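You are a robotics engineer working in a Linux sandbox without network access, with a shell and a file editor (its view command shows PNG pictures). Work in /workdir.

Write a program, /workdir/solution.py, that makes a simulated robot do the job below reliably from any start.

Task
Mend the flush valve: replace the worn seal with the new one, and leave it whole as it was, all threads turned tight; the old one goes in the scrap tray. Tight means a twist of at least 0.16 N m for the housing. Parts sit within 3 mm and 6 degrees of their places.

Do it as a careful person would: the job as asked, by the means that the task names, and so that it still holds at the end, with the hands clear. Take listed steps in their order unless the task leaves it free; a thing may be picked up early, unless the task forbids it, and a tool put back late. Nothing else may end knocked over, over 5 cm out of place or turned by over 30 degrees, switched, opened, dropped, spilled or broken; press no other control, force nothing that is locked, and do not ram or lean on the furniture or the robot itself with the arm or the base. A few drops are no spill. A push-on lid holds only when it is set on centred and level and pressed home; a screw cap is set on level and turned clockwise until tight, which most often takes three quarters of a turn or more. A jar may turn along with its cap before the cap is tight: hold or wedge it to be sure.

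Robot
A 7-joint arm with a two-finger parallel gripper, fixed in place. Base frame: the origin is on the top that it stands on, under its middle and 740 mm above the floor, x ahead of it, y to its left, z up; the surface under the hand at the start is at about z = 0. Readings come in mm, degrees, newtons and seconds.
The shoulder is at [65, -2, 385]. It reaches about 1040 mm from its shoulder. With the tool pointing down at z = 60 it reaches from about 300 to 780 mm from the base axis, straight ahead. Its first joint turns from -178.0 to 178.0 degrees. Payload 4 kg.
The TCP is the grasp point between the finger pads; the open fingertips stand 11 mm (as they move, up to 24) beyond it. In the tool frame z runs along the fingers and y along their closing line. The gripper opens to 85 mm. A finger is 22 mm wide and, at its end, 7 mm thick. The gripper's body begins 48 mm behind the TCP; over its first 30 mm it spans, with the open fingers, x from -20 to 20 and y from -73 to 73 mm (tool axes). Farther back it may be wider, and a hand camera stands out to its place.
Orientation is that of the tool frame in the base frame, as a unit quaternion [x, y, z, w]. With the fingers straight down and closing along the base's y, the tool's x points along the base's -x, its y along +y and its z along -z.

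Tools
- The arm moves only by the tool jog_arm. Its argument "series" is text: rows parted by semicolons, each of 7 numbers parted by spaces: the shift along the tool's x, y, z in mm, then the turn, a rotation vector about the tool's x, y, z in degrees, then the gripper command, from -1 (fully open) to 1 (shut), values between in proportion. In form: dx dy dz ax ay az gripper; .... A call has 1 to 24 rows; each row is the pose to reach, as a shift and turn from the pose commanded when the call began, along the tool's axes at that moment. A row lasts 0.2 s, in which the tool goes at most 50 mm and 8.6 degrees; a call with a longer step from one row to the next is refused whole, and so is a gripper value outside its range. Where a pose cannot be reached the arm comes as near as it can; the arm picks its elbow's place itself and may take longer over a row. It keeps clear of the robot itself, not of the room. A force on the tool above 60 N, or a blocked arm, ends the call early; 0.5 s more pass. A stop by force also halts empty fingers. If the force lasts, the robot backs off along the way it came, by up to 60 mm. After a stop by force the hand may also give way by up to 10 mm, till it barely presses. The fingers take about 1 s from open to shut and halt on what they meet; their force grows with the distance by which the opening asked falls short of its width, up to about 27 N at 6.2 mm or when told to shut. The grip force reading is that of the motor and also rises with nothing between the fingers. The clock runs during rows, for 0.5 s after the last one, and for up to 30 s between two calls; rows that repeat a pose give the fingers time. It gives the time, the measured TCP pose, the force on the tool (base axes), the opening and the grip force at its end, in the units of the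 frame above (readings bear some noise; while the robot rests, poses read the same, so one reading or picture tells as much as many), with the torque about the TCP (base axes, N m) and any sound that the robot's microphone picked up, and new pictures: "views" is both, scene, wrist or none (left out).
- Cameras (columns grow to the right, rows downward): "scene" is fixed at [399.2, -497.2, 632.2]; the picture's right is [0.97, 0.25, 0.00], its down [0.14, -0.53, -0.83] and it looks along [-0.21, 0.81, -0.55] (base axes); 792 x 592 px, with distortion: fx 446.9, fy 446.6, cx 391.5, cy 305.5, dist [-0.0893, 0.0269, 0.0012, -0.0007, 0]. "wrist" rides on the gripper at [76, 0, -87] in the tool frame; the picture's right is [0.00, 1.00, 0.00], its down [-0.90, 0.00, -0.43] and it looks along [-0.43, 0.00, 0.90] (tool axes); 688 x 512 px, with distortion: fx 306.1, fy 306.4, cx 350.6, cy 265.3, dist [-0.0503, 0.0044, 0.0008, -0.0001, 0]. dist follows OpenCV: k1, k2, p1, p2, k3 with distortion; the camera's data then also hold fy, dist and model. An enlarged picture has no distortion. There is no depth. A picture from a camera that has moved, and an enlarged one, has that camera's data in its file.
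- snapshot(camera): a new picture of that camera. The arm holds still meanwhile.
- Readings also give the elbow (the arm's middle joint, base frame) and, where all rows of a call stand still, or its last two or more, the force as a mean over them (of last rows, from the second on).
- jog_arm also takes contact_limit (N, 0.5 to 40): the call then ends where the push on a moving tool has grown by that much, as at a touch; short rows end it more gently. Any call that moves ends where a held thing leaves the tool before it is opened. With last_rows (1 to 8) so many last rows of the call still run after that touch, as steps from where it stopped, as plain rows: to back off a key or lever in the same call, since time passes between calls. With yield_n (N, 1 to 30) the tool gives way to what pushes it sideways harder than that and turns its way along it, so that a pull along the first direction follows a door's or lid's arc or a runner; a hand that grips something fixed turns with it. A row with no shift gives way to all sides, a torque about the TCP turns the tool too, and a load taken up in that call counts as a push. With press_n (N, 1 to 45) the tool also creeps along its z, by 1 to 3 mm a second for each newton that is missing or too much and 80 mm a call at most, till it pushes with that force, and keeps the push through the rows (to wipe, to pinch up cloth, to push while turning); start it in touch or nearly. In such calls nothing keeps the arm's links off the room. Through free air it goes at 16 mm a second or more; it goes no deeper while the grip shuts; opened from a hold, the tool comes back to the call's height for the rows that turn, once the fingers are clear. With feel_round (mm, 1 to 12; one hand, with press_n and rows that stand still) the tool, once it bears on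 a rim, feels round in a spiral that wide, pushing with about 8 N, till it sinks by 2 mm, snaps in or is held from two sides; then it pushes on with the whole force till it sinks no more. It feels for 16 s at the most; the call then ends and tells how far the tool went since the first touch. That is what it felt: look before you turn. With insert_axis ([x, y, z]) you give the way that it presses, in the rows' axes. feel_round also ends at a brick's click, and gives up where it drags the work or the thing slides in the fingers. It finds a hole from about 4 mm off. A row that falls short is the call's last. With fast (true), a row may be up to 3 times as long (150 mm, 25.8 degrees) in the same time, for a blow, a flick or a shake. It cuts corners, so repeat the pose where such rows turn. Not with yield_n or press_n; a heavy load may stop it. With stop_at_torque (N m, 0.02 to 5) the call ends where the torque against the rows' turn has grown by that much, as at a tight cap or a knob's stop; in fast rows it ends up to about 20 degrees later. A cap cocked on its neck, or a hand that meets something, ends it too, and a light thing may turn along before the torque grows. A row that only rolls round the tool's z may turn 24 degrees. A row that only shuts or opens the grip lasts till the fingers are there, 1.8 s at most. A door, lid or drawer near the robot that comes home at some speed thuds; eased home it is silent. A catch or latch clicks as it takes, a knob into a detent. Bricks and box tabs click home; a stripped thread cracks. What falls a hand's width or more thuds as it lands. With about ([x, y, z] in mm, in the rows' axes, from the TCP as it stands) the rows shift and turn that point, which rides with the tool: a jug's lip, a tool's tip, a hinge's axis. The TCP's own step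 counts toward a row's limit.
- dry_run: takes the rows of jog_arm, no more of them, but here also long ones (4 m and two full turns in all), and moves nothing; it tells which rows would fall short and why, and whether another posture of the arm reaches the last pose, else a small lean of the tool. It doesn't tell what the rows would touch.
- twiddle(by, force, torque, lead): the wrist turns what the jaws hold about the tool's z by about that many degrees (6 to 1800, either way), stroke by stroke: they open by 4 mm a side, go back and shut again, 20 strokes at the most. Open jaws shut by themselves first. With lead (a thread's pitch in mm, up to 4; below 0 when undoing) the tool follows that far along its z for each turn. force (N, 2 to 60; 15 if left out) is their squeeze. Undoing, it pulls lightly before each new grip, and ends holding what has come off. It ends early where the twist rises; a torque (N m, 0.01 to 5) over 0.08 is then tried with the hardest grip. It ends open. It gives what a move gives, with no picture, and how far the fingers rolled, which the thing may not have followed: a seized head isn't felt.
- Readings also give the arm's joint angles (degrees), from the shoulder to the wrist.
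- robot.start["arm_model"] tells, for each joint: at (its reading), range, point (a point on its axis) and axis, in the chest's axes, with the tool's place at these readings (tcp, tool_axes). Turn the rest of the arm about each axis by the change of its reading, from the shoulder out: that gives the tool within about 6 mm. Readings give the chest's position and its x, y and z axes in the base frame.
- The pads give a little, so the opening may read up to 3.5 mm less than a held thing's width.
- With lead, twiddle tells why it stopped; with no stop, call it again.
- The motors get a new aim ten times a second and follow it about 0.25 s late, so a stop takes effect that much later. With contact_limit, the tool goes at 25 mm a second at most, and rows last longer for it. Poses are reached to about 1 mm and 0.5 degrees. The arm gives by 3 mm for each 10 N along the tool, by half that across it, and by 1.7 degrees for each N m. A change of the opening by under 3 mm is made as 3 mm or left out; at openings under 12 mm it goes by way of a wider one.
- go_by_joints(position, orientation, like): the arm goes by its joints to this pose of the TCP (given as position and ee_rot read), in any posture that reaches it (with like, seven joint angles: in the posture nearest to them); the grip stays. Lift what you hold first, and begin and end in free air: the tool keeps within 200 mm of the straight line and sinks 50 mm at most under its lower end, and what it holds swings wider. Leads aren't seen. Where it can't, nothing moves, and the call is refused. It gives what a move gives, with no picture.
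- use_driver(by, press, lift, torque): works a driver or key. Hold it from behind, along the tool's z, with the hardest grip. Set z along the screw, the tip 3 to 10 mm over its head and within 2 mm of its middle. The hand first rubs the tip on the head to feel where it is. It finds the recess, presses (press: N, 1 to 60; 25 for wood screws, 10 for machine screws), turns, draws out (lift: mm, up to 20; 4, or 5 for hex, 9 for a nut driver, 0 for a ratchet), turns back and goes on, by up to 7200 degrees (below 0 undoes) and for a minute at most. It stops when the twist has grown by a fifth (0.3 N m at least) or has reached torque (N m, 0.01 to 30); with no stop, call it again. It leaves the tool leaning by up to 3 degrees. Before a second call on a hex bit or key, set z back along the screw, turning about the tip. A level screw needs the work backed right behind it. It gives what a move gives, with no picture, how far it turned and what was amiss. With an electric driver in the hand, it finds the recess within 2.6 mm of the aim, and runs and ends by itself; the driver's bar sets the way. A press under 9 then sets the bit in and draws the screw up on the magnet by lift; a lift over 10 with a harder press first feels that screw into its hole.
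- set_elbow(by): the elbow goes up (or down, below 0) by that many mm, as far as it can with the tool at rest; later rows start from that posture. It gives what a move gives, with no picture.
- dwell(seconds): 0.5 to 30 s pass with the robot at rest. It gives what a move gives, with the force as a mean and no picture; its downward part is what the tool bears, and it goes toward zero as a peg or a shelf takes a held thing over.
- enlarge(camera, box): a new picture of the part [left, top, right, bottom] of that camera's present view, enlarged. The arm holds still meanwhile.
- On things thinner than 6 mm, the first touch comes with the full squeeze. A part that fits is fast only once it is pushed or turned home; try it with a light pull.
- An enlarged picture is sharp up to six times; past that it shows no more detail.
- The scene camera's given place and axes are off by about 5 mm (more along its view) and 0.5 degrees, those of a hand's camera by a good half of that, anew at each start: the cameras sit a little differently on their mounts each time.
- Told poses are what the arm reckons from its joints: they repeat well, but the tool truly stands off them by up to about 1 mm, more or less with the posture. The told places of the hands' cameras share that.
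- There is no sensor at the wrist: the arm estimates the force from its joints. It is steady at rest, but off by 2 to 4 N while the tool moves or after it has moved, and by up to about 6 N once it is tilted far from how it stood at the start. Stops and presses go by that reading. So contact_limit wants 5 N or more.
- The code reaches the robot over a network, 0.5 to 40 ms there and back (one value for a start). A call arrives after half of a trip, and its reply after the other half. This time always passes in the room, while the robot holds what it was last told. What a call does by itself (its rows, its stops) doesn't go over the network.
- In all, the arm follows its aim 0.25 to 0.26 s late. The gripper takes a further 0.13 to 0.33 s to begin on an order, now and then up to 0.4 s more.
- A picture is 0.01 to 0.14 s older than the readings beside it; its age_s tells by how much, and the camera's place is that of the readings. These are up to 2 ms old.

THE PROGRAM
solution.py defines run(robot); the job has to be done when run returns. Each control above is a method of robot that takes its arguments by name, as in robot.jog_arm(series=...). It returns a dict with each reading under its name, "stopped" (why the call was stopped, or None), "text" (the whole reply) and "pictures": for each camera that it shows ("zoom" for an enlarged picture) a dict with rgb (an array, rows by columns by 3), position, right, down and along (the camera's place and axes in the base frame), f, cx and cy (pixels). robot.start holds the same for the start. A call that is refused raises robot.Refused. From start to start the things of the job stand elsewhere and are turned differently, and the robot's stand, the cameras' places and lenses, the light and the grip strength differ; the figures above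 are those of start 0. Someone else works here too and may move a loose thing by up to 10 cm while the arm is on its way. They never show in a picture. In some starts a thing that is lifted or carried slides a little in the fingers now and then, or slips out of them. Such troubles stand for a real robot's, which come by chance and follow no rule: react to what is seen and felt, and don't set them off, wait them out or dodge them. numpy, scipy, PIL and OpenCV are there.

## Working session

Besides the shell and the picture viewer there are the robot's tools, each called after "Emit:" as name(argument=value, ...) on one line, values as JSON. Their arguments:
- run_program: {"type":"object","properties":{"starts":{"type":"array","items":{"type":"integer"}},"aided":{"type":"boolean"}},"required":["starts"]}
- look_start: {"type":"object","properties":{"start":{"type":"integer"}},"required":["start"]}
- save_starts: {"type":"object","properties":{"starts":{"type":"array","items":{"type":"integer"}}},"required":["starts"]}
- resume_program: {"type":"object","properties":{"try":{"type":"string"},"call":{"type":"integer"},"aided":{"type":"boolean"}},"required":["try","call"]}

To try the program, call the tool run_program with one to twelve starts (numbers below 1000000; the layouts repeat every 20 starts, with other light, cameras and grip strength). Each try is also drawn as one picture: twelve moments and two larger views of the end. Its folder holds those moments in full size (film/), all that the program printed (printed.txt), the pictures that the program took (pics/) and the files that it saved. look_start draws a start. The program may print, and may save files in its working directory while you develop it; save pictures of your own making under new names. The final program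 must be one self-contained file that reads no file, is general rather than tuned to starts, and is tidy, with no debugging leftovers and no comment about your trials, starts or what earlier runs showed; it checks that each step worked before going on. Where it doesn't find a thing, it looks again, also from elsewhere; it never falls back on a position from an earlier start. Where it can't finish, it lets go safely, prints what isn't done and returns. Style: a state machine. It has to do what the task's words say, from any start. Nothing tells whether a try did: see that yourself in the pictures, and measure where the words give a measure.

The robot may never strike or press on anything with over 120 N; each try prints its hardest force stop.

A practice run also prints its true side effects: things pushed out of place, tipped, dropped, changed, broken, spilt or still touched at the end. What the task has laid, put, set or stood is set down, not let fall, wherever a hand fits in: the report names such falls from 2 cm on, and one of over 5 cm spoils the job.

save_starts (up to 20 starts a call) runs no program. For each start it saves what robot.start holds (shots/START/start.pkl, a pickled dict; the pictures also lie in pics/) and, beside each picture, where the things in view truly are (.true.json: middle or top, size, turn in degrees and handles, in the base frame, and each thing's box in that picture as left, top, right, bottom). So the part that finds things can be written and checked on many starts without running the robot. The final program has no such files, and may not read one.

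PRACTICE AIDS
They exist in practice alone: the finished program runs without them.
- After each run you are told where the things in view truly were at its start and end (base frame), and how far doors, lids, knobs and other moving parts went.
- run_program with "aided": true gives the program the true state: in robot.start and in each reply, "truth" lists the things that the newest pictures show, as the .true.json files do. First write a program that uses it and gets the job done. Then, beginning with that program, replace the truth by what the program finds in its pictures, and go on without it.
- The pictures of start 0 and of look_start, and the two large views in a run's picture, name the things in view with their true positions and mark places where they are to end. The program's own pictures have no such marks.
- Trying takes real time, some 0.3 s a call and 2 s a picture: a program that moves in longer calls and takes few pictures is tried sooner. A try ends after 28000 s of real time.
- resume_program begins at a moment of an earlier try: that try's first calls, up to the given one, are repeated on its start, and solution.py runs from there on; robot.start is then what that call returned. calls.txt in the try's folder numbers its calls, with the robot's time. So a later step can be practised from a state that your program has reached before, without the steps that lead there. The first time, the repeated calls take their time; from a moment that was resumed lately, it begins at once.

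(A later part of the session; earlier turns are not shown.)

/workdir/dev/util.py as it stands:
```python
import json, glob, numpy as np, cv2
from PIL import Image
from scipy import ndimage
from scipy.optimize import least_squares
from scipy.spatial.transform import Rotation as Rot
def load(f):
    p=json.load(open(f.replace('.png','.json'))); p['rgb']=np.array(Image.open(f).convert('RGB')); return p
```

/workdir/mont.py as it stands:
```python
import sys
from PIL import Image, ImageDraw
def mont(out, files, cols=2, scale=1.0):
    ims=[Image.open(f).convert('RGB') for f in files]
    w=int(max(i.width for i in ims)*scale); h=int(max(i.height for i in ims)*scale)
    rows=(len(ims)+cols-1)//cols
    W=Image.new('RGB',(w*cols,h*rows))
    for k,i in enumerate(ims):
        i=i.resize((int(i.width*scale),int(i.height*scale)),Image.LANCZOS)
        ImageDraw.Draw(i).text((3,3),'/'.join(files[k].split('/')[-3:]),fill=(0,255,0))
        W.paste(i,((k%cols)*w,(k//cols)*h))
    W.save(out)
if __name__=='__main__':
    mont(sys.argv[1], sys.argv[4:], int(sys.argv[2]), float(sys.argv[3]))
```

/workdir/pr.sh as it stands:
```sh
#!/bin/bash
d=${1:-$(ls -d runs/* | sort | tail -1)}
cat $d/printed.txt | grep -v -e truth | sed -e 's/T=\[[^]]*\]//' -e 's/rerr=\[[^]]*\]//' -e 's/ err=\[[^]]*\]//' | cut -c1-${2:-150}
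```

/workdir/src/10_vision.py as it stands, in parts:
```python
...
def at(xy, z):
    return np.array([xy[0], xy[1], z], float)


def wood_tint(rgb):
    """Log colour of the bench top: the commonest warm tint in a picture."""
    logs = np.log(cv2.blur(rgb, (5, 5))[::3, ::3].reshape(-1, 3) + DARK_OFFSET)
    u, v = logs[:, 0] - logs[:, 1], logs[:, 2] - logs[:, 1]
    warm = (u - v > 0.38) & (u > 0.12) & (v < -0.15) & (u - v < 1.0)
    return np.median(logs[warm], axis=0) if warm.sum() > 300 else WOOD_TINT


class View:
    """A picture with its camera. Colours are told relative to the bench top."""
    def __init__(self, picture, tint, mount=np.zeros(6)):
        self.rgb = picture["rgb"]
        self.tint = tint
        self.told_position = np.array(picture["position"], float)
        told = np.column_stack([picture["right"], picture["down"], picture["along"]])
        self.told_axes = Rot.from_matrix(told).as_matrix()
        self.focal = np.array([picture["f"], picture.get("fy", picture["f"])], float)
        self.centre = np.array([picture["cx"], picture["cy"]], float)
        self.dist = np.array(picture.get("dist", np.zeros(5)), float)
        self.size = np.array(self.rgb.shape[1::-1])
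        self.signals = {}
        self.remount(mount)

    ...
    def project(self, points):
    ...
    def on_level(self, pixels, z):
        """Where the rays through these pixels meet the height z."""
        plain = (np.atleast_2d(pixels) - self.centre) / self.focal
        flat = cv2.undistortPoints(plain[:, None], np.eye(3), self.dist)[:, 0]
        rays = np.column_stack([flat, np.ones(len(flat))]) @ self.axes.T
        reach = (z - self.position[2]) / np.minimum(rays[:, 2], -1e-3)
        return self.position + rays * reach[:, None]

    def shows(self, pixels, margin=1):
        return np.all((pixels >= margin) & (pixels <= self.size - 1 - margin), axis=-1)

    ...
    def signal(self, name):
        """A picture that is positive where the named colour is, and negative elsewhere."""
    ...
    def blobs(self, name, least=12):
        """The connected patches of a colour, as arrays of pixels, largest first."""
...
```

View /workdir/start0/pics/000_scene.png

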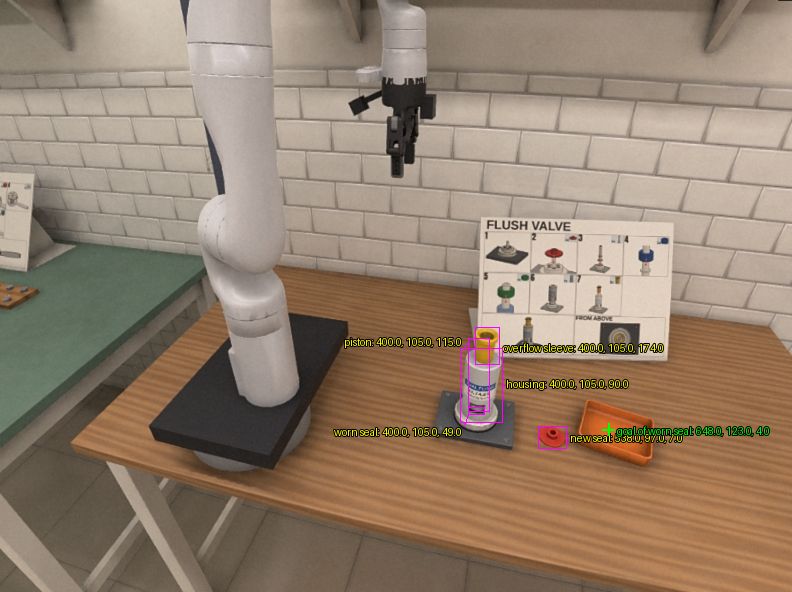

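```bash
cd /workdir && python3 mont.py /tmp/a.png 4 0.5 $(for i in $(seq 0 11); do echo shots/$i/pics/000_scene.png; done) && python3 mont.py /tmp/b.png 4 0.5 $(for i in $(seq 12 19); do echo shots/$i/pics/000_scene.png; done); for r in 003 006 007 008 010 014; do echo $r; ls runs/${r}_start0/pics/*.png | xargs -n1 basename | tr '\n' ' '; echo; done; python3 - <<'E'
import json
for i in range(20):
    d={}
    for c in ('scene','wrist'):
        for t in json.load(open(f'shots/{i}/pics/000_{c}.true.json'))['things']: d[t['name']]=t
    g=lambda n:(d[n].get('centre') or d[n].get('top'))[:2] if n in d else None
    print(i,'valve',g('housing'),d.get('housing',{}).get('yaw'),'seal',g('new seal'),'tray',g('scrap') or g('scrap tray'),'leaf',g('leaflet'),d.get('leaflet',{}).get('yaw'))
E
```

```text
003
000_scene.png 000_wrist.png 002_wrist.png 004_wrist.png 007_wrist.png 009_wrist.png 020_wrist.png 021_zoom.png 026_wrist.png 028_wrist.png 030_wrist.png 034_wrist.png 036_wrist.png 039_wrist.png 040_zoom.png 
006
052_zoom.png 054_wrist.png 061_wrist.png 062_zoom.png 066_wrist.png 068_wrist.png 070_wrist.png 072_wrist.png 076_wrist.png 077_zoom.png 079_wrist.png 082_wrist.png 084_wrist.png 091_wrist.png 092_zoom.png 093_zoom.png 
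007
095_zoom.png 100_wrist.png 103_wrist.png 105_wrist.png 109_wrist.png 112_wrist.png 115_wrist.png 118_wrist.png 119_zoom.png 126_wrist.png 127_zoom.png 129_wrist.png 133_wrist.png 136_wrist.png 138_wrist.png 140_wrist.png 142_wrist.png 144_wrist.png 147_wrist.png 149_wrist.png 151_wrist.png 152_zoom.png 
008
153_zoom.png 154_zoom.png 157_scene.png 159_scene.png 166_zoom.png 169_scene.png 171_scene.png 174_scene.png 176_scene.png 179_scene.png 181_scene.png 184_scene.png 186_scene.png 189_scene.png 191_scene.png 194_scene.png 196_scene.png 199_scene.png 201_scene.png 204_scene.png 206_scene.png 
010
254_scene.png 261_wrist.png 265_scene.png 268_scene.png 271_scene.png 274_scene.png 277_scene.png 280_scene.png 283_scene.png 286_scene.png 289_scene.png 290_zoom.png 293_scene.png 296_scene.png 299_scene.png 302_scene.png 303_zoom.png 
014
139_wrist.png 182_wrist.png 183_zoom.png 185_wrist.png 186_zoom.png 189_wrist.png 190_zoom.png 191_wrist.png 192_zoom.png 193_wrist.png 194_zoom.png 
0 valve [400.0, 105.0] 0.0 seal [538.0, 97.0] tray [648.0, 123.0] leaf None None
1 valve [400.0, 105.0] 0.0 seal [538.0, 28.0] tray [731.0, 80.0] leaf None None
2 valve [350.0, 55.0] 0.0 seal [485.0, 87.0] tray [627.0, 153.0] leaf [411.0, 368.0] -7.0
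3 valve [400.0, 55.0] 0.0 seal [733.0, 7.0] tray [609.0, 136.0] leaf [454.0, 362.0] 9.0
4 valve [500.0, 5.0] 0.0 seal [520.0, -129.0] tray [682.0, 25.0] leaf [529.0, 313.0] 6.0
5 valve [500.0, 55.0] 0.0 seal [642.0, -14.0] tray [839.0, 87.0] leaf None None
6 valve [550.0, 105.0] 0.0 seal [675.0, -53.0] tray [805.0, 7.0] leaf None None
7 valve [400.0, 5.0] 0.0 seal [504.0, -89.0] tray [624.0, -91.0] leaf [643.0, 252.0] -1.0
8 valve [500.0, 105.0] 0.0 seal [697.0, 65.0] tray [623.0, -44.0] leaf [513.0, 339.0] 15.0
9 valve [500.0, 105.0] 0.0 seal [606.0, 16.0] tray [785.0, 15.0] leaf [688.0, 359.0] -6.0
10 valve [244.0, 393.0] 45.0 seal [401.0, 475.0] tray [421.0, 611.0] leaf [95.0, 640.0] 31.0
11 valve [244.0, 393.0] 45.0 seal [375.0, 318.0] tray [570.0, 517.0] leaf None None
12 valve [550.0, 55.0] 0.0 seal [715.0, -52.0] tray [865.0, 57.0] leaf None None
13 valve [450.0, 105.0] 0.0 seal [439.0, -30.0] tray [670.0, 80.0] leaf None None
14 valve [500.0, 105.0] 0.0 seal [720.0, 92.0] tray [847.0, 34.0] leaf [603.0, 386.0] -2.0
15 valve [550.0, 5.0] 0.0 seal [722.0, 16.0] tray [761.0, -117.0] leaf [691.0, 300.0] -3.0
16 valve [500.0, 55.0] 0.0 seal [550.0, -94.0] tray [709.0, -43.0] leaf [600.0, 261.0] -4.0
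17 valve [385.0, 322.0] 45.0 seal [374.0, 511.0] tray [548.0, 487.0] leaf None None
18 valve [500.0, 105.0] 0.0 seal [452.0, -16.0] tray [665.0, 122.0] leaf None None
19 valve [450.0, 5.0] 0.0 seal [591.0, -119.0] tray [741.0, -149.0] leaf None None
```

View /tmp/a.png

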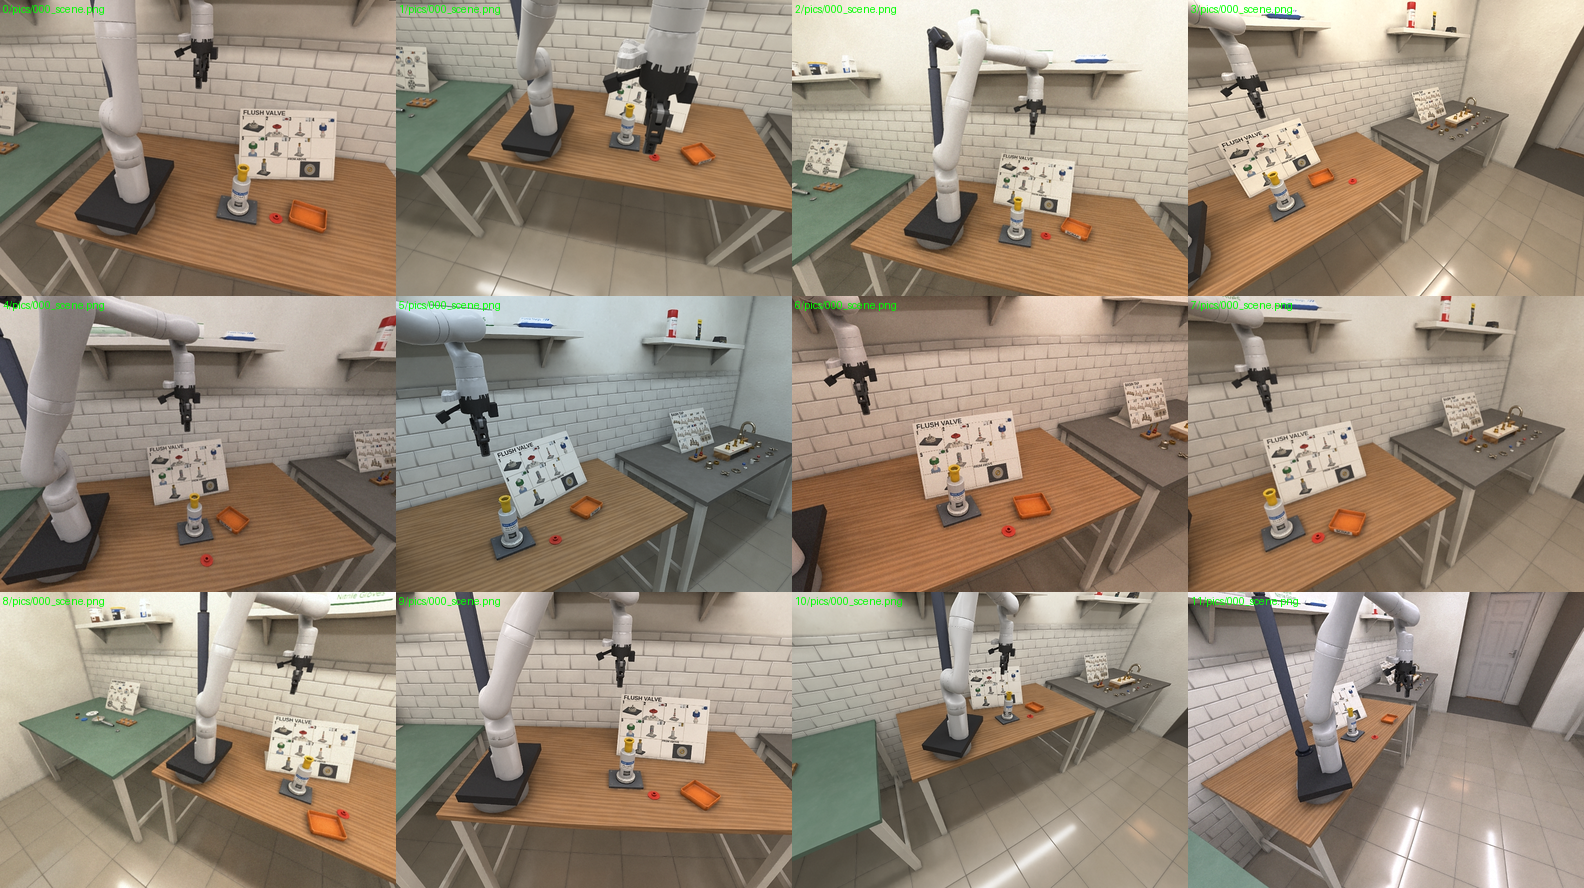

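View /tmp/b.png

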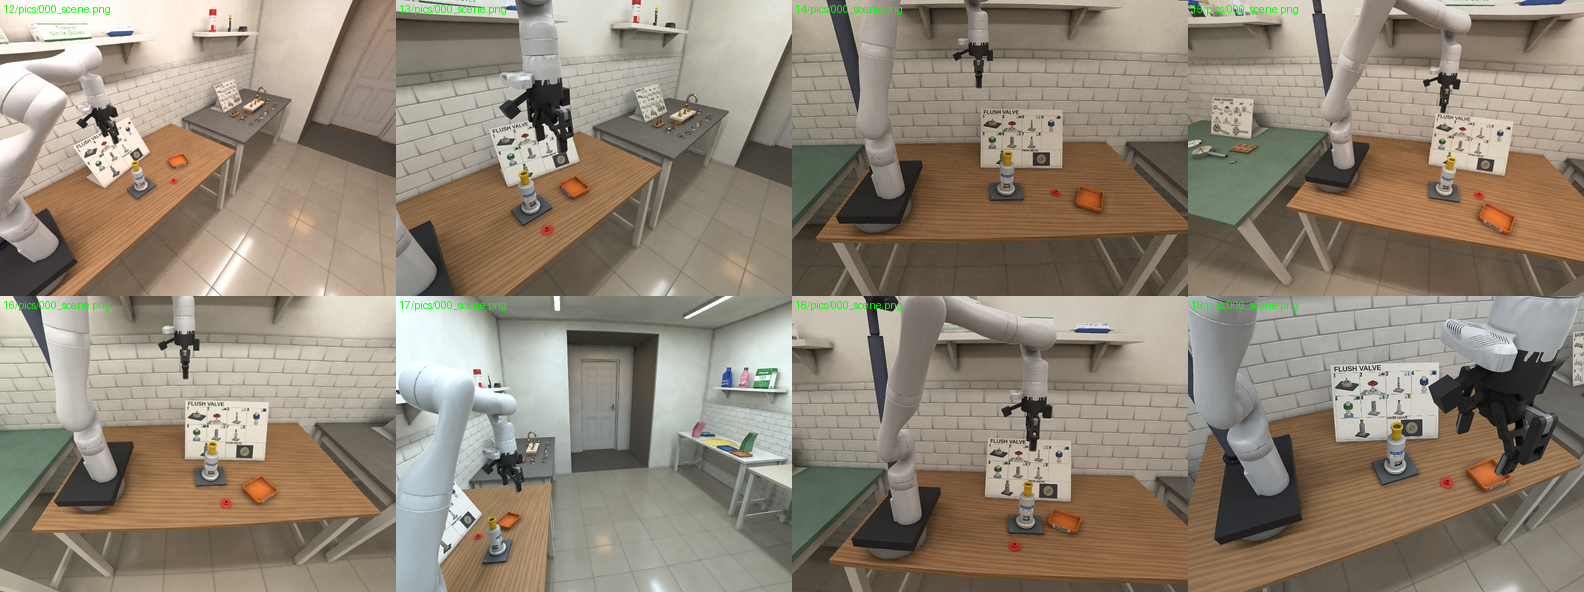

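```bash
cd /workdir && R=runs; python3 mont.py /tmp/a.png 4 0.55 $R/003_start0/pics/{002,004,007,009,020,026,028,030,034,036,039}_wrist.png $R/006_start0/pics/{054,061,066,068,070,072,076,079,082}_wrist.png; ls runs/007_start0/pics | head; python3 - <<'E'
import json
for i in range(20):
    d={}
    for c in ('scene','wrist'):
        for t in json.load(open(f'shots/{i}/pics/000_{c}.true.json'))['things']: d[t['name']]=t
    print(i,d['new seal']['foot_top_z'] if 'new seal' in d else None,d['housing']['foot_top_z'],end=' | ')
E
```

```text
095_zoom.json
095_zoom.png
100_wrist.json
100_wrist.png
103_wrist.json
103_wrist.png
105_wrist.json
105_wrist.png
109_wrist.json
109_wrist.png
0 [0.0, 13.0] [30.0, 149.0] | 1 [0.0, 13.0] [30.0, 149.0] | 2 [0.0, 13.0] [30.0, 149.0] | 3 [0.0, 13.0] [30.0, 149.0] | 4 [0.0, 13.0] [30.0, 149.0] | 5 [0.0, 13.0] [30.0, 149.0] | 6 [0.0, 13.0] [30.0, 149.0] | 7 [0.0, 13.0] [30.0, 149.0] | 8 [0.0, 13.0] [30.0, 149.0] | 9 [0.0, 13.0] [30.0, 149.0] | 10 [0.0, 13.0] [30.0, 149.0] | 11 [0.0, 13.0] [30.0, 149.0] | 12 [0.0, 13.0] [30.0, 149.0] | 13 [0.0, 13.0] [30.0, 149.0] | 14 [0.0, 13.0] [30.0, 149.0] | 15 [0.0, 13.0] [30.0, 149.0] | 16 [0.0, 13.0] [30.0, 149.0] | 17 [0.0, 13.0] [30.0, 149.0] | 18 [0.0, 13.0] [30.0, 149.0] | 19 [0.0, 13.0] [30.0, 149.0] | 
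```

View /tmp/a.png

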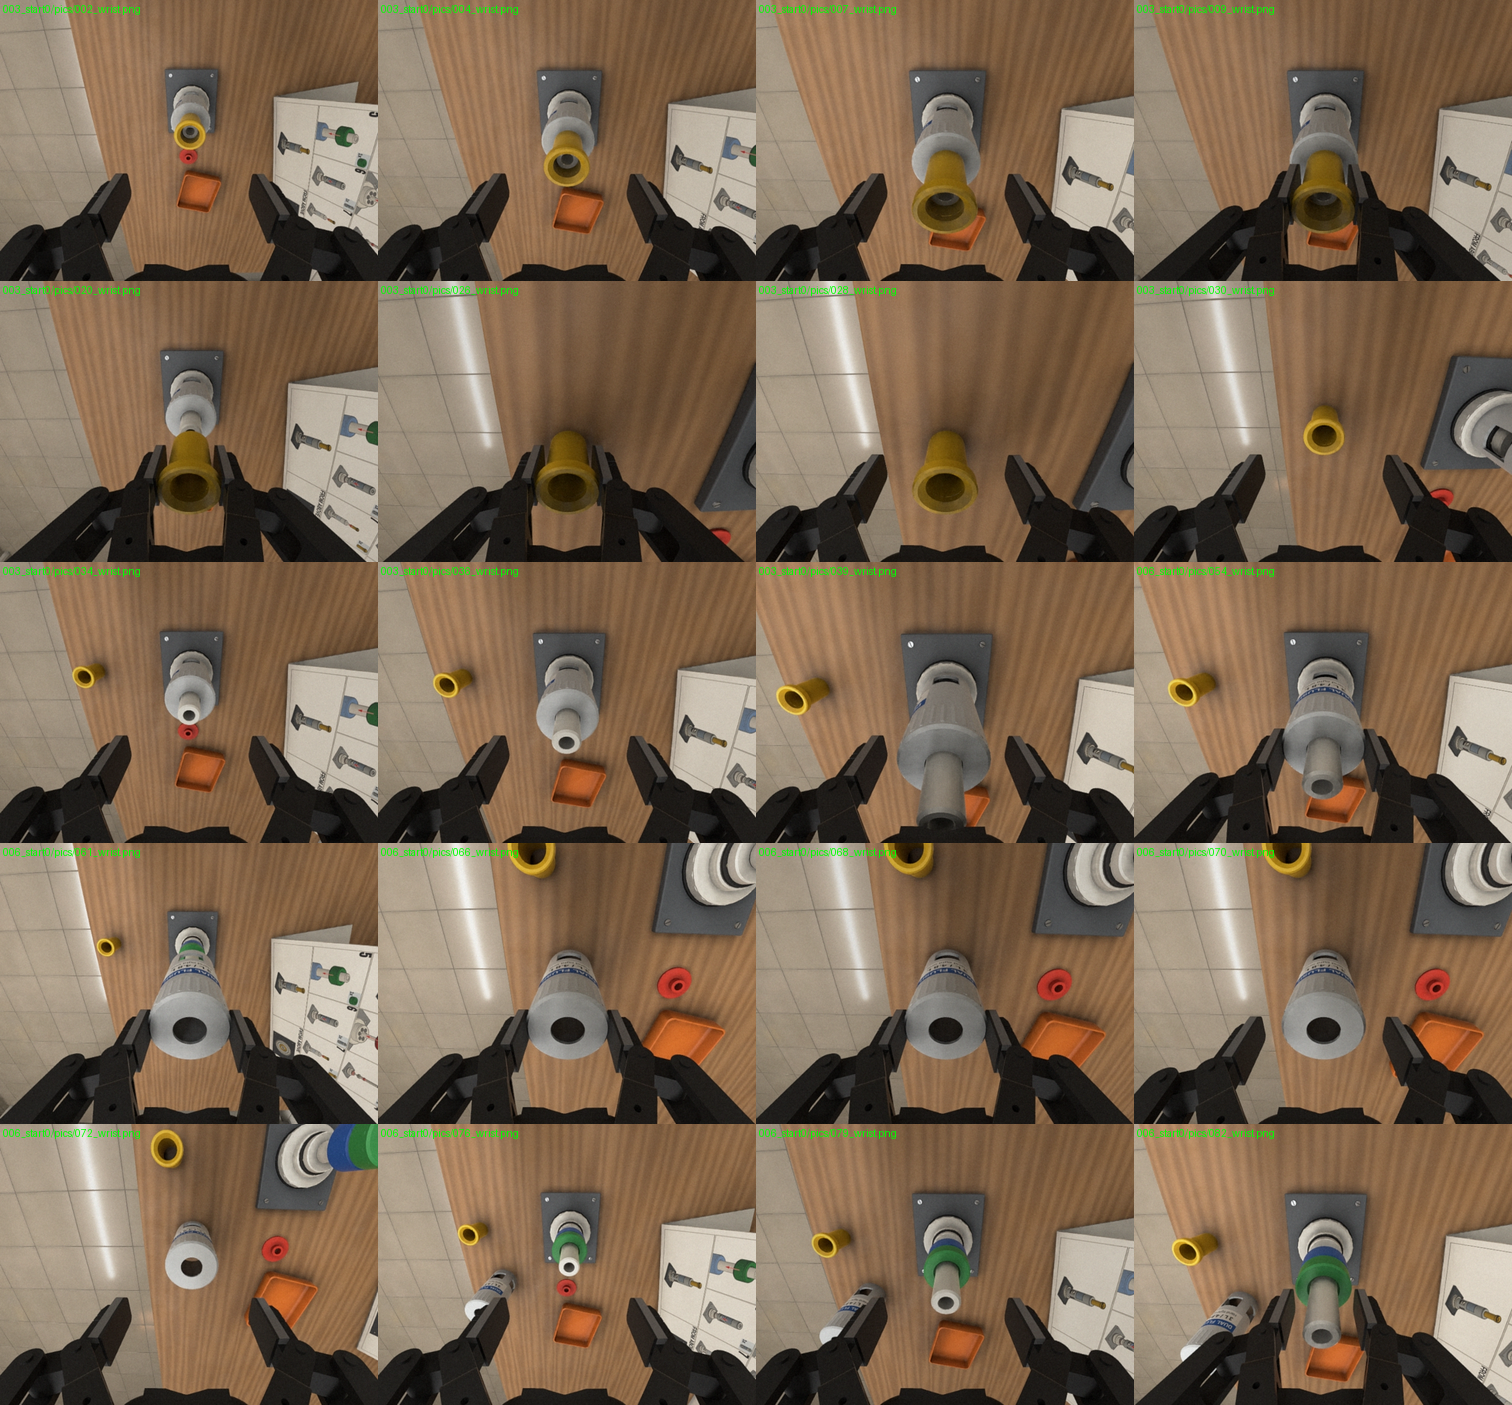

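```bash
cd /workdir && cat > src/00_head.py <<'E'
"""Replaces the worn seal of a flush valve.

The overflow sleeve, the housing and the piston with its floats come off in turn and are stood on
the bench. The worn seal goes into the scrap tray, the new one onto the pin, and the valve is built
up again. Lengths are in mm and angles in degrees, in the robot's base frame.
"""
from dataclasses import dataclass

import cv2
import numpy as np
from scipy import ndimage
from scipy.optimize import least_squares
from scipy.spatial.transform import Rotation as Rot

UP = np.array([0.0, 0.0, 1.0])
DARK_OFFSET = 6.0
WOOD_TINT = np.log([170.0, 125.0, 90.0])

# Tests on brightness and on the log ratios u (red to green) and v (blue to green).
COLOURS = {
    "wood": lambda light, u, v: np.minimum.reduce(
        [0.15 - np.hypot(u, v), 0.2 * (0.8 + light), 0.2 * (0.5 - light)]),
    "yellow": lambda light, u, v: np.minimum(-v - np.maximum(2 * u, -u - 0.2) - 0.25, 2.0 + light),
    "red": lambda light, u, v: np.minimum(u + np.minimum(v, 0.2) - 0.3, u - 0.2),
    "orange": lambda light, u, v: np.minimum(np.minimum(u - 0.07, 0.02 - v), u - v - 0.26),
    "green": lambda light, u, v: -u - 0.55 - 0.5 * np.maximum(v - 0.45, 0),
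    "pale": lambda light, u, v: np.minimum(v - u - 0.27, 0.5 * (light + 0.9)),
    "dark": lambda light, u, v: -light - 0.75,
}


@dataclass(frozen=True)
class Part:
    """A round part. Its heights count from its own foot."""
    name: str
    colour: str
    profile: tuple          # (radius, height) along the outside, from the foot up
    seat: float = 0.0       # height of the foot when on the valve
    clear: float = 0.0      # height of the foot when lifted clear of the valve
    grip: float = 0.0       # height of the TCP when held
    width: float = 0.0      # width where it is held

    @property
    def height(self):
        return self.profile[-1][1]

    @property
    def radius(self):
        return max(r for r, _ in self.profile)


SEAL_PROFILE = ((23.5, 0), (23.5, 3), (22.6, 4), (9.5, 4), (9.5, 12.3), (8.9, 13))
SLEEVE = Part("overflow sleeve", "yellow", ((14.8, 0), (14.8, 43), (19, 43), (19, 49), (18, 50)),
              seat=149, clear=197, grip=36, width=38)
HOUSING = Part("housing", "pale", ((29, 0), (29, 118), (28, 119)),
               seat=30, clear=200, grip=112, width=58)
PISTON = Part("piston", "green", ((21, 0), (21, 9), (11, 9), (11, 45), (22, 45), (22, 90), (11, 90), (11, 138)),
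              seat=46, clear=85, grip=122, width=22)
WORN_SEAL = Part("worn seal", "dark", SEAL_PROFILE, seat=42, clear=82, grip=29, width=19)
NEW_SEAL = Part("new seal", "red", SEAL_PROFILE, seat=42, clear=82, grip=29, width=19)
TRAY = Part("scrap tray", "orange", ((58, 0), (62, 26)))

E
cat > dev/lib.py <<'E'
import sys, pickle, json, glob, os
sys.path.insert(0,'/workdir/dev')
from util import load
from PIL import Image
for f in sorted(glob.glob('/workdir/src/[0-8]*.py')): exec(compile(open(f).read(),f,'exec'))
def shot(i):
    s=pickle.load(open(f'/workdir/shots/{i}/start.pkl','rb')); d={}
    for c in ('scene','wrist'):
        for t in json.load(open(f'/workdir/shots/{i}/pics/000_{c}.true.json'))['things']: d[t['name']]=t
    return s,d
def grid(ims,cols,out,scale=1):
    ims=[cv2.resize(i,None,fx=scale,fy=scale,interpolation=cv2.INTER_AREA) for i in ims]
    h=max(i.shape[0] for i in ims); w=max(i.shape[1] for i in ims)
    W=np.zeros((h*((len(ims)+cols-1)//cols),w*cols,3),np.uint8)
    for k,i in enumerate(ims): W[k//cols*h:k//cols*h+i.shape[0],k%cols*w:k%cols*w+i.shape[1]]=i
    Image.fromarray(W).save(out)
PAL=dict(wood=(120,80,40),yellow=(255,255,0),red=(255,0,0),orange=(255,140,0),green=(0,255,0),pale=(220,220,255))
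def classes(v):
    im=np.zeros_like(v.rgb)
    for n in ('wood','pale','orange','yellow','red','green'): im[v.signal(n)>0]=PAL[n]
    return im
E
cat > /tmp/t.py <<'E'
exec(open('/workdir/dev/lib.py').read())
ims=[]
for i in range(20):
    s,d=shot(i); p=s['pictures']['scene']; v=View(p,wood_tint(p['rgb'])); ims.append(classes(v))
grid(ims,5,'/tmp/a.png',0.45)
E
python3 /tmp/t.py
```

```text
(no output)
```

View /tmp/a.png

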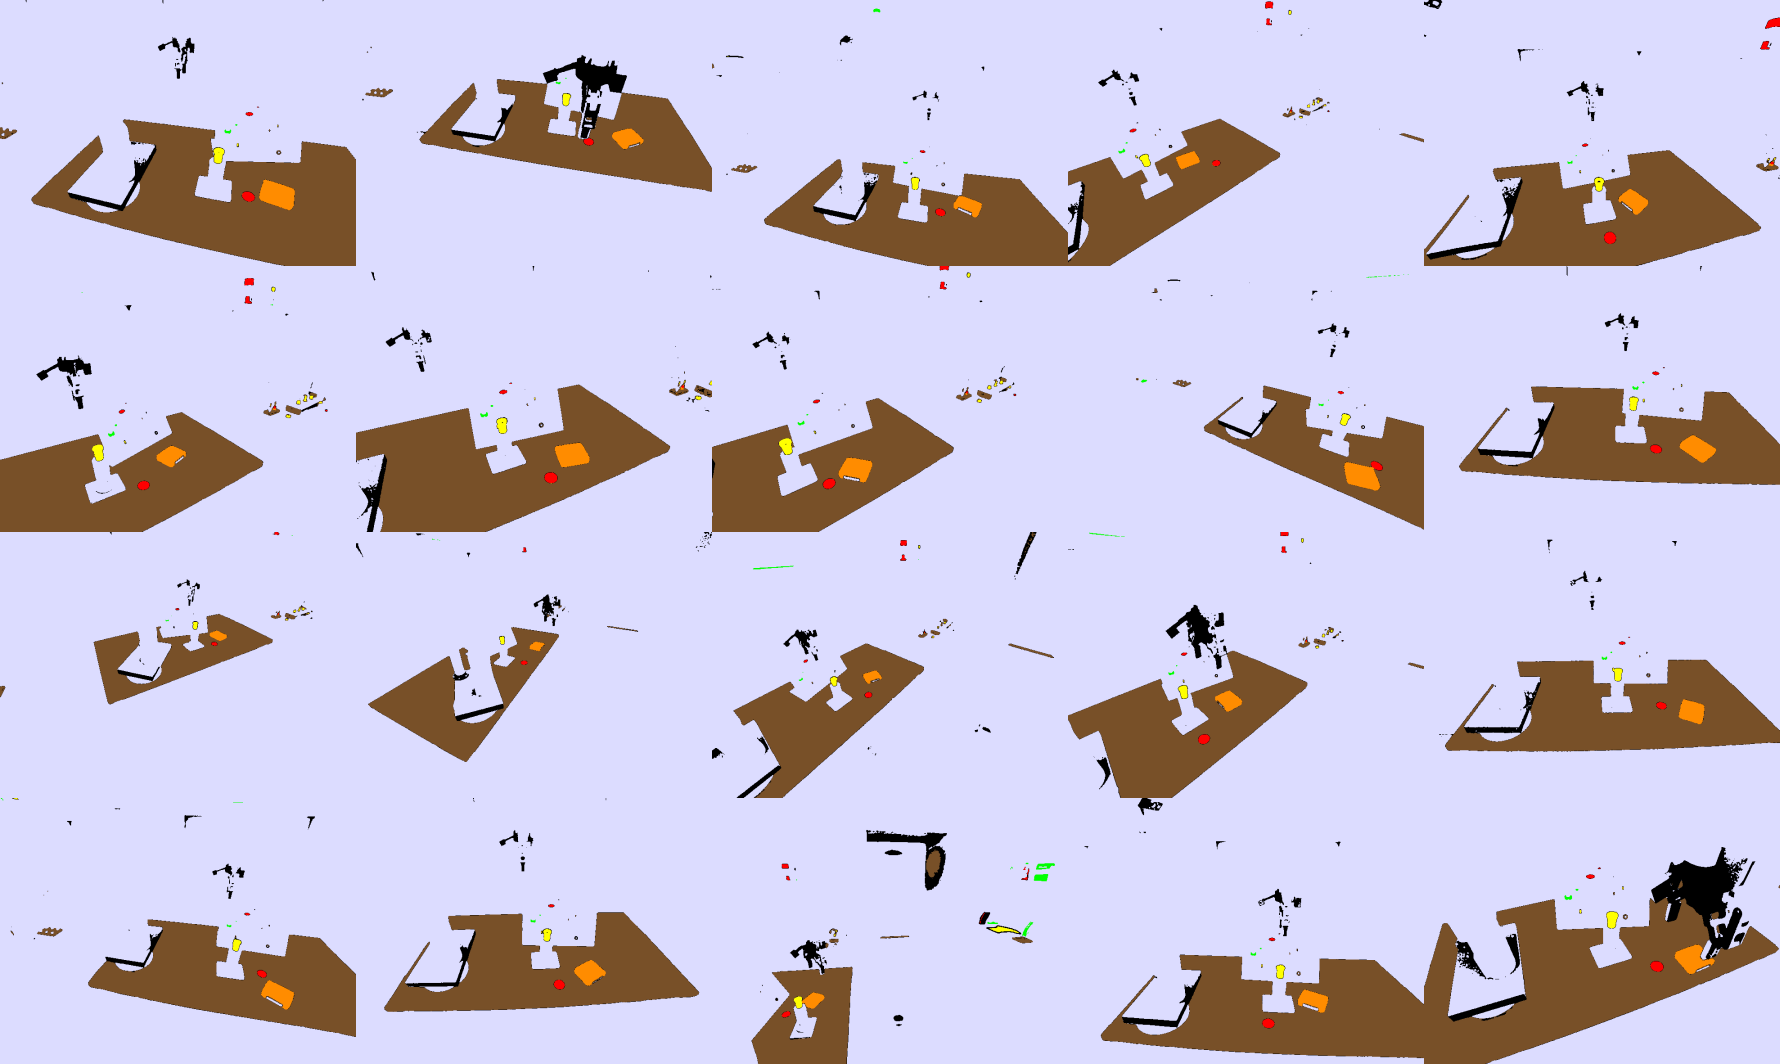

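```bash
cd /workdir && cat > src/15_shapes.py <<'E'

# ---------------------------------------------------------------- round parts in pictures

@dataclass
class Pose:
    """Where a round part is: the middle of its foot, and its axis."""
    foot: np.ndarray
    axis: np.ndarray

    @classmethod
    def upright(cls, xy, z):
        return cls(at(xy, z), UP)

    @property
    def tilt(self):
        return np.degrees(np.arccos(np.clip(self.axis[2], -1, 1)))

    def point(self, height):
        return self.foot + height * self.axis

    def circle(self, radius, height, angles):
        """Points on a circle round the axis; the arguments broadcast."""
        across = turn_between(UP, self.axis).as_matrix()
        x, y, z = np.broadcast_arrays(radius * np.cos(angles), radius * np.sin(angles), height)
        return self.foot + np.stack([x, y, z], axis=-1) @ across.T


def turn_between(a, b):
    """The shortest rotation that takes the unit vector a to b."""
    normal = np.cross(a, b)
    sine = np.linalg.norm(normal)
    about = normal / sine if sine > 1e-9 else np.array([1.0, 0.0, 0.0])
    return Rot.from_rotvec(about * np.arctan2(sine, np.dot(a, b)))


def silhouette(view, profile, pose):
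    """The mask of the pixels that a round part covers."""
    mask = np.zeros(view.rgb.shape[:2], np.uint8)
    angles = np.linspace(0, 2 * np.pi, 48, endpoint=False)
    rings = [view.project(pose.circle(r, h, angles)) for r, h in profile]
    for pair in zip(rings, rings[1:]):
        hull = cv2.convexHull(np.round(np.vstack(pair) * 8).astype(np.int32))
        cv2.fillConvexPoly(mask, hull, 1, shift=3)
    return mask > 0


def overlap(view, part, pose):
    """How well the part's colour fills its silhouette and no more: 0 to 1, or None if out of view."""
    profile = part.coloured or part.profile
    if not view.shows(view.project(pose.point((profile[0][1] + profile[-1][1]) / 2)), 3)[0]:
        return None
    mask = silhouette(view, profile, pose) & ~view.hidden
    if not mask.any():
        return None
    reach = 2 * int(0.25 * np.sqrt(mask.sum())) + 3
    near = cv2.dilate(mask.astype(np.uint8), np.ones((reach, reach), np.uint8)) > 0
    colour = (view.signal(part.colour) > 0) & near & ~view.hidden
    return (mask & colour).sum() / (mask | colour).sum()


def spot(views, part, z, near=None, within=np.inf):
    """Finds an upright part with its foot at height z by its colour and size, roughly."""
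    profile = part.coloured or part.profile
    middle = z + (profile[0][1] + profile[-1][1]) / 2
    best, best_score = None, LEAST_OVERLAP
    for view in views:
        for blob in view.blobs(part.colour):
            seen = view.on_level(blob.mean(axis=0), middle)[0]
            pose = Pose.upright(seen, z)
            if not WORK_RANGE[0] < np.hypot(*seen[:2]) < WORK_RANGE[1]:
                continue
            drawn = np.argwhere(silhouette(view, profile, pose) & ~view.hidden)
            if len(drawn):
                pose.foot += seen - view.on_level(drawn.mean(axis=0)[::-1], middle)[0]
            if near is not None and np.linalg.norm(pose.foot[:2] - near[:2]) > within:
                continue
            own = overlap(view, part, pose) or 0.0
            others = [overlap(other, part, pose) or 0.0 for other in views if other is not view]
            if own > LEAST_OVERLAP and own + sum(others) > best_score:
                best, best_score = pose, own + sum(others)
    return best
E
python3 - <<'E'
import re
p='/workdir/src/00_head.py'; s=open(p).read()
s=s.replace('''    width: float = 0.0      # width where it is held
''','''    width: float = 0.0      # width where it is held
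    coloured: tuple = ()    # the piece of the profile that has the colour, if not all of it
''').replace('''seat=46, clear=85, grip=122, width=22)''','''seat=46, clear=85, grip=122, width=22, coloured=((22, 68), (22, 90)))''').replace('''DARK_OFFSET = 6.0''','''WORK_RANGE = (220.0, 1050.0)
LEAST_OVERLAP = 0.42
DARK_OFFSET = 6.0''')
open(p,'w').write(s)
p='/workdir/src/10_vision.py'; s=open(p).read()
s=s.replace('''        self.signals = {}
''','''        self.hidden = np.zeros(self.rgb.shape[:2], bool)
        self.signals = {}
''')
open(p,'w').write(s)
E
cat > /tmp/t.py <<'E'
exec(open('/workdir/dev/lib.py').read())
import time
for i in range(20):
    s,d=shot(i); V=[View(p,wood_tint(p['rgb'])) for p in (s['pictures']['scene'],s['pictures']['wrist'])]
    t=time.time(); out=[]
    for part,z,n in ((SLEEVE,149,'housing'),(NEW_SEAL,0,'new seal'),(TRAY,0,'scrap')):
        q=spot(V,part,z); T=d[n].get('centre') or d[n].get('top')
        out.append('None' if q is None else f"{np.round(q.foot[:2]-T[:2])} {[None if o is None else round(o,2) for o in [overlap(v,part,q) for v in V]]}")
    print(i,' | '.join(out),round(time.time()-t,2), s['position'])
E
python3 /tmp/t.py | sed 's/np.float64//g'
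```

```text
0 [  3. -10.] [(0.87), (0.2)] | [  6. -11.] [(0.97), (0.45)] | [  8. -12.] [(0.83), (0.72)] 0.13 [213.7, 309.6, 402.6]
1 [-1. 15.] [(0.82), None] | [ 1. -4.] [(0.51), (0.97)] | [-3. -2.] [(0.7), (0.82)] 0.09 [443.1, -314.0, 382.9]
2 [3. 6.] [(0.83), (0.82)] | [4. 4.] [(0.95), (0.82)] | [-3.  8.] [(0.65), (0.83)] 0.12 [386.5, 280.3, 447.7]
3 [3. 1.] [(0.66), (0.77)] | [-0. -6.] [(0.92), (0.5)] | [-3.  5.] [(0.76), (0.82)] 0.13 [448.4, 198.5, 411.8]
4 [ 3. -2.] [(0.63), (0.78)] | [ 1. -0.] [(0.76), (0.97)] | [0. 2.] [(0.76), (0.8)] 0.11 [490.0, 133.8, 439.1]
5 [-2.  1.] [(0.6), (0.76)] | [-6.  1.] [(0.45), (0.96)] | [-12.  -0.] [(0.65), (0.84)] 0.11 [459.8, 18.5, 404.8]
6 [-8. -6.] [(0.82), (0.0)] | [-5. -3.] [(0.93), (0.72)] | [-7. -4.] [(0.83), (0.05)] 0.1 [322.9, 327.1, 370.0]
7 [-6. -6.] [(0.5), (0.89)] | [-10.   6.] [(0.98), (0.5)] | [-6. -3.] [(0.7), (0.83)] 0.11 [479.6, 255.3, 414.8]
8 [-4. -2.] [(0.61), (0.81)] | [4. 2.] [(0.95), (0.36)] | [5. 0.] [(0.81), (0.56)] 0.09 [362.6, 282.1, 426.9]
9 [0. 4.] [(0.62), (0.85)] | [-5. -3.] [(0.93), (0.35)] | [-7. -3.] [(0.83), (0.24)] 0.11 [460.7, 288.4, 368.9]
10 [ 3. -3.] [(0.59), (0.79)] | [ 2. -3.] [(0.73), (0.97)] | [-3. -6.] [(0.82), (0.68)] 0.1 [206.3, 369.0, 340.2]
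11 [2. 7.] [(0.69), None] | [ 4. -7.] [(0.52), (0.96)] | [ -5. -12.] [(0.67), (0.81)] 0.08 [448.9, 99.1, 365.6]
12 [0. 2.] [(0.71), (0.8)] | [-1.  1.] [(0.58), (0.96)] | [-3.  5.] [(0.68), (0.81)] 0.1 [459.4, 22.3, 414.3]
13 [1. 1.] [(0.81), (0.87)] | [-0. -2.] [(0.9), (0.98)] | [ 1. -3.] [(0.79), (0.73)] 0.1 [438.8, -137.7, 423.5]
14 [-1. -1.] [(0.72), (0.83)] | [-4. -3.] [(0.7), (0.92)] | [-3.  7.] [(0.69), (0.79)] 0.09 [389.9, 243.7, 443.7]
15 [ 1. -0.] [(0.76), (0.85)] | [ 1. -1.] [(0.65), (0.95)] | [ 7. 10.] [(0.73), (0.33)] 0.08 [489.3, 149.7, 373.6]
16 [2. 2.] [(0.48), (0.85)] | [-8. -9.] [(0.96), (0.45)] | [-12.  -9.] [(0.8), (0.45)] 0.11 [398.5, 229.5, 428.1]
17 [-4. -3.] [(0.62), (0.81)] | [-6. -4.] [(0.46), (0.97)] | [-9. -7.] [(0.69), (0.83)] 0.1 [420.8, 157.8, 412.3]
18 [-1.  4.] [(0.48), (0.78)] | [-4.  1.] [(0.33), (0.97)] | [-4.  5.] [(0.56), (0.8)] 0.09 [489.2, 28.7, 393.0]
19 [-2.  4.] [(0.82), (0.87)] | [3. 5.] [(0.98), (0.76)] | [-4. 11.] [(0.72), (0.72)] 0.1 [434.7, -325.9, 407.2]
```

```bash
cd /workdir && python3 - <<'E'
import pickle, numpy as np
for i in (0,1,10,13,19):
    s=pickle.load(open(f'shots/{i}/start.pkl','rb'))
    print(i,s['position'],s['ee_rot'],{k:v for k,v in s.items() if 'joint' in k})
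print(s.keys()); print(s['text']); print([j['range'] for j in s['arm_model']['joints']] if 'joints' in s['arm_model'] else s['arm_model'])
E
./pr.sh runs/014_start0 200 | sed -n 28,50p; grep -h -A3 -e twiddle runs/011_start0/printed.txt | cut -c1-330 | head -20; grep -h -B1 "out of reach" runs/014_start0/printed.txt | cut -c1-400 | head -4
```

```text
0 [213.7, 309.6, 402.6] [0.0, 1.0, 0.0, 0.0] {'joint angles': [62.7, 6.1, -0.8, 100.7, 0.1, 73.1, 116.4]}
1 [443.1, -314.0, 382.9] [0.0, 1.0, -0.001, 0.0] {'joint angles': [-30.5, 26.7, 14.5, 76.4, -6.5, 77.6, -135.1]}
10 [206.3, 369.0, 340.2] [0.0, 1.0, 0.0, -0.001] {'joint angles': [64.6, 16.1, -4.5, 100.4, 1.3, 63.6, 110.4]}
13 [438.8, -137.7, 423.5] [0.0, 1.0, 0.0, 0.0] {'joint angles': [-1.7, 13.2, 23.7, 89.0, -5.4, 78.9, -154.1]}
19 [434.7, -325.9, 407.2] [0.0, 1.0, 0.0, 0.0] {'joint angles': [-31.3, 26.3, 16.4, 72.7, -7.3, 81.9, -132.9]}
dict_keys(['stopped', 'text', 'time', 'position', 'ee_rot', 'contact_force', 'wrist_torque', 'grip_width', 'grip_force', 'joint angles', 'elbow', 'chest position', 'chest axes', 'pictures', 'arm_model'])
time: 0.0
position: [434.7, -325.9, 407.2]
ee_rot: [0.0, 1.0, 0.0, 0.0]
contact_force: [0.0, 0.0, 0.0]
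wrist_torque: [0.0, 0.0, 0.0]
grip_width: 85.3
grip_force: 0.1
joint angles: [-31.3, 26.3, 16.4, 72.7, -7.3, 81.9, -132.9]
elbow: [218.0, -102.0, 761.1]
chest position: [-0.0, -0.3, 384.6]
chest axes: [[1.0, -0.0002, 0.0], [0.0002, 1.0, 0.0], [0.0, 0.0, 1.0]]
{'at': [-31.25, 26.27, 16.42, 72.73, -7.26, 81.94, -132.93], 'range': [[-175.0, 175.0], [-126.0, 126.0], [-175.0, 175.0], [2.0, 145.0], [-175.0, 175.0], [-117.0, 117.0], [-175.0, 175.0]], 'point': [[60.0, 0.0, -128.3], [57.2, -4.6, 0.0], [133.5, -58.4, 188.7], [217.7, -102.3, 376.5], [362.8, -249.0, 346.7], [434.4, -325.7, 332.0], [434.6, -325.7, 164.5]], 'axis': [[0.0, 0.0, 1.0], [0.5188, 0.8549, 0.0], [-0.3784, 0.2296, -0.8967], [0.7144, 0.6885, -0.1251], [-0.6744, 0.7251, 0.1392], [0.7322, 0.6811, 0.0], [-0.0007, 0.0007, 1.0]], 'slides': [False, False, False, False, False, False, False], 'tcp': [434.7, -325.8, 22.5], 'tool_axes': [[-1.0, 0.0001, -0.0007], [0.0001, 1.0, -0.0007], [0.0007, -0.0007, -1.0]]}
[move] t=202.1 p=[538.5, 97.3, 99.9]  F=[0.8, 0.5, 0.7]  w=30.2 gf=0.1 stop=
[move] t=203.0 p=[538.5, 97.3, 99.9]  F=[0.7, 0.5, 0.8]  w=30.2 gf=0.1 stop=
[move] t=203.9 p=[538.6, 97.2, 96.4]  F=[-0.5, -0.2, -0.3]  w=30.2 gf=0.1 stop=
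[move] t=204.8 p=[538.8, 97.2, 93.7]  F=[-0.3, 0.6, -0.4]  w=30.2 gf=0.1 stop=
[move] t=205.8 p=[538.5, 97.3, 90.6]  F=[-0.3, -0.6, 0.5]  w=30.2 gf=0.0 stop=
[move] t=206.7 p=[538.7, 97.2, 90.8]  F=[-0.4, -0.6, 0.3]  w=30.2 gf=0.1 stop=
[width 85] t=208.4 p=[538.7, 97.2, 90.7]  F=[-0.3, -0.6, 0.4]  w=85.3 gf=0.1 stop=
[move] t=211.3 p=[470.3, -98.8, 279.5]  F=[-0.8, 0.3, -0.4]  w=85.3 gf=0.1 stop=
[ 1.66533454e-16  9.02585284e-01 -4.30511097e-01]
[move] t=213.7 p=[470.0, -143.0, 279.8]  F=[-0.3, -0.6, 1.3]  w=85.3 gf=0.0 stop=
      > out of reach, approached as far as the arm can: row 7 (row 7: joint 6, 7 at its end (1 is at the shoulder); short by 6.0 mm and 5.0 degrees)
[move] t=215.4 p=[338.7, -135.1, 164.3]  F=[-0.8, 0.5, 2.7]  w=85.3 gf=0.1 stop=
      > out of reach, approached as far as the arm can: row 6 (row 6: joint 6, 7 at its end (1 is at the shoulder); short by 32.0 mm and 0.0 degrees)
[move] t=216.2 p=[341.3, -136.8, 165.0]  F=[-0.8, 1.8, 0.9]  w=85.3 gf=0.1 stop=
      > out of reach, approached as far as the arm can: row 1 (row 1: joint 6, 7 at its end (1 is at the shoulder); short by 28.0 mm and 0.0 degrees)
[move] t=217.3 p=[298.2, -102.7, 161.3]  F=[-0.7, 0.7, 1.2]  w=85.3 gf=0.0 stop=
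[move] t=218.7 p=[335.0, -53.3, 119.0]  F=[-0.4, 0.8, 1.9]  w=85.3 gf=0.0 stop=
[twiddle] t=387.2 p=[399.8, 104.7, 149.3] err=[ 0.   0.  -3.2] rerr=[   0.18   -0.18 -179.77] F=[0.5, 1.5, -0.2] T=[-0.15, -0.15, -0.02] w=72.0 gf=0.0 stop=
      > fingers rolled: 360.0
      > strokes: 3
{'stopped': None, 'time': 387.2, 'position': [399.8, 104.7, 149.3], 'ee_rot': [1.0, 0.001, 0.0, 0.0], 'contact_force': [0.5, 1.5, -0.2], 'mean force': [0.48, 1.4, -0.08], 'wrist_torque': [-0.15, -0.15, -0.02], 'grip_width': 72.0, 'grip_force': 0.0, 'joint angles': [20.0, 31.6, 4.2, 123.1, -5.1, 25.4, -11.8], 'elbow': [269.0, 70.
--
[twiddle] t=405.2 p=[400.0, 104.5, 147.7] err=[ 0.2 -0.2 -1.6] rerr=[  -0.     -0.   -119.03] F=[-0.3, 0.2, -1.1] T=[0.02, -0.09, -0.14] w=72.0 gf=0.2 stop=the twist at the wrist rose to the torque asked for
      > fingers rolled: 172.0
      > strokes: 3
{'stopped': 'the twist at the wrist rose to the torque asked for', 'time': 405.2, 'position': [400.0, 104.5, 147.7], 'ee_rot': [-0.508, 0.861, 0.0, 0.0], 'contact_force': [-0.3, 0.2, -1.1], 'mean force': [-0.49, 0.49, -1.25], 'wrist_torque': [0.02, -0.09, -0.14], 'grip_width': 72.0, 'grip_force': 0.2, 'joint angles': [43.0, 35.6
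[move] t=213.7 p=[470.0, -143.0, 279.8] err=[ 0.  57.  -0.2] rerr=[-27.59  27.6  -44.06] F=[-0.3, -0.6, 1.3] T=[-0.2, -0.03, 0.13] w=85.3 gf=0.0 stop=
      > out of reach, approached as far as the arm can: row 7 (row 7: joint 6, 7 at its end (1 is at the shoulder); short by 6.0 mm and 5.0 degrees)
[move] t=215.4 p=[338.7, -135.1, 164.3] err=[-61.3  64.9  79.3] rerr=[-27.78  27.68 -44.35] F=[-0.8, 0.5, 2.7] T=[-0.21, -0.05, -0.11] w=85.3 gf=0.1 stop=
      > out of reach, approached as far as the arm can: row 6 (row 6: joint 6, 7 at its end (1 is at the shoulder); short by 32.0 mm and 0.0 degrees)
```

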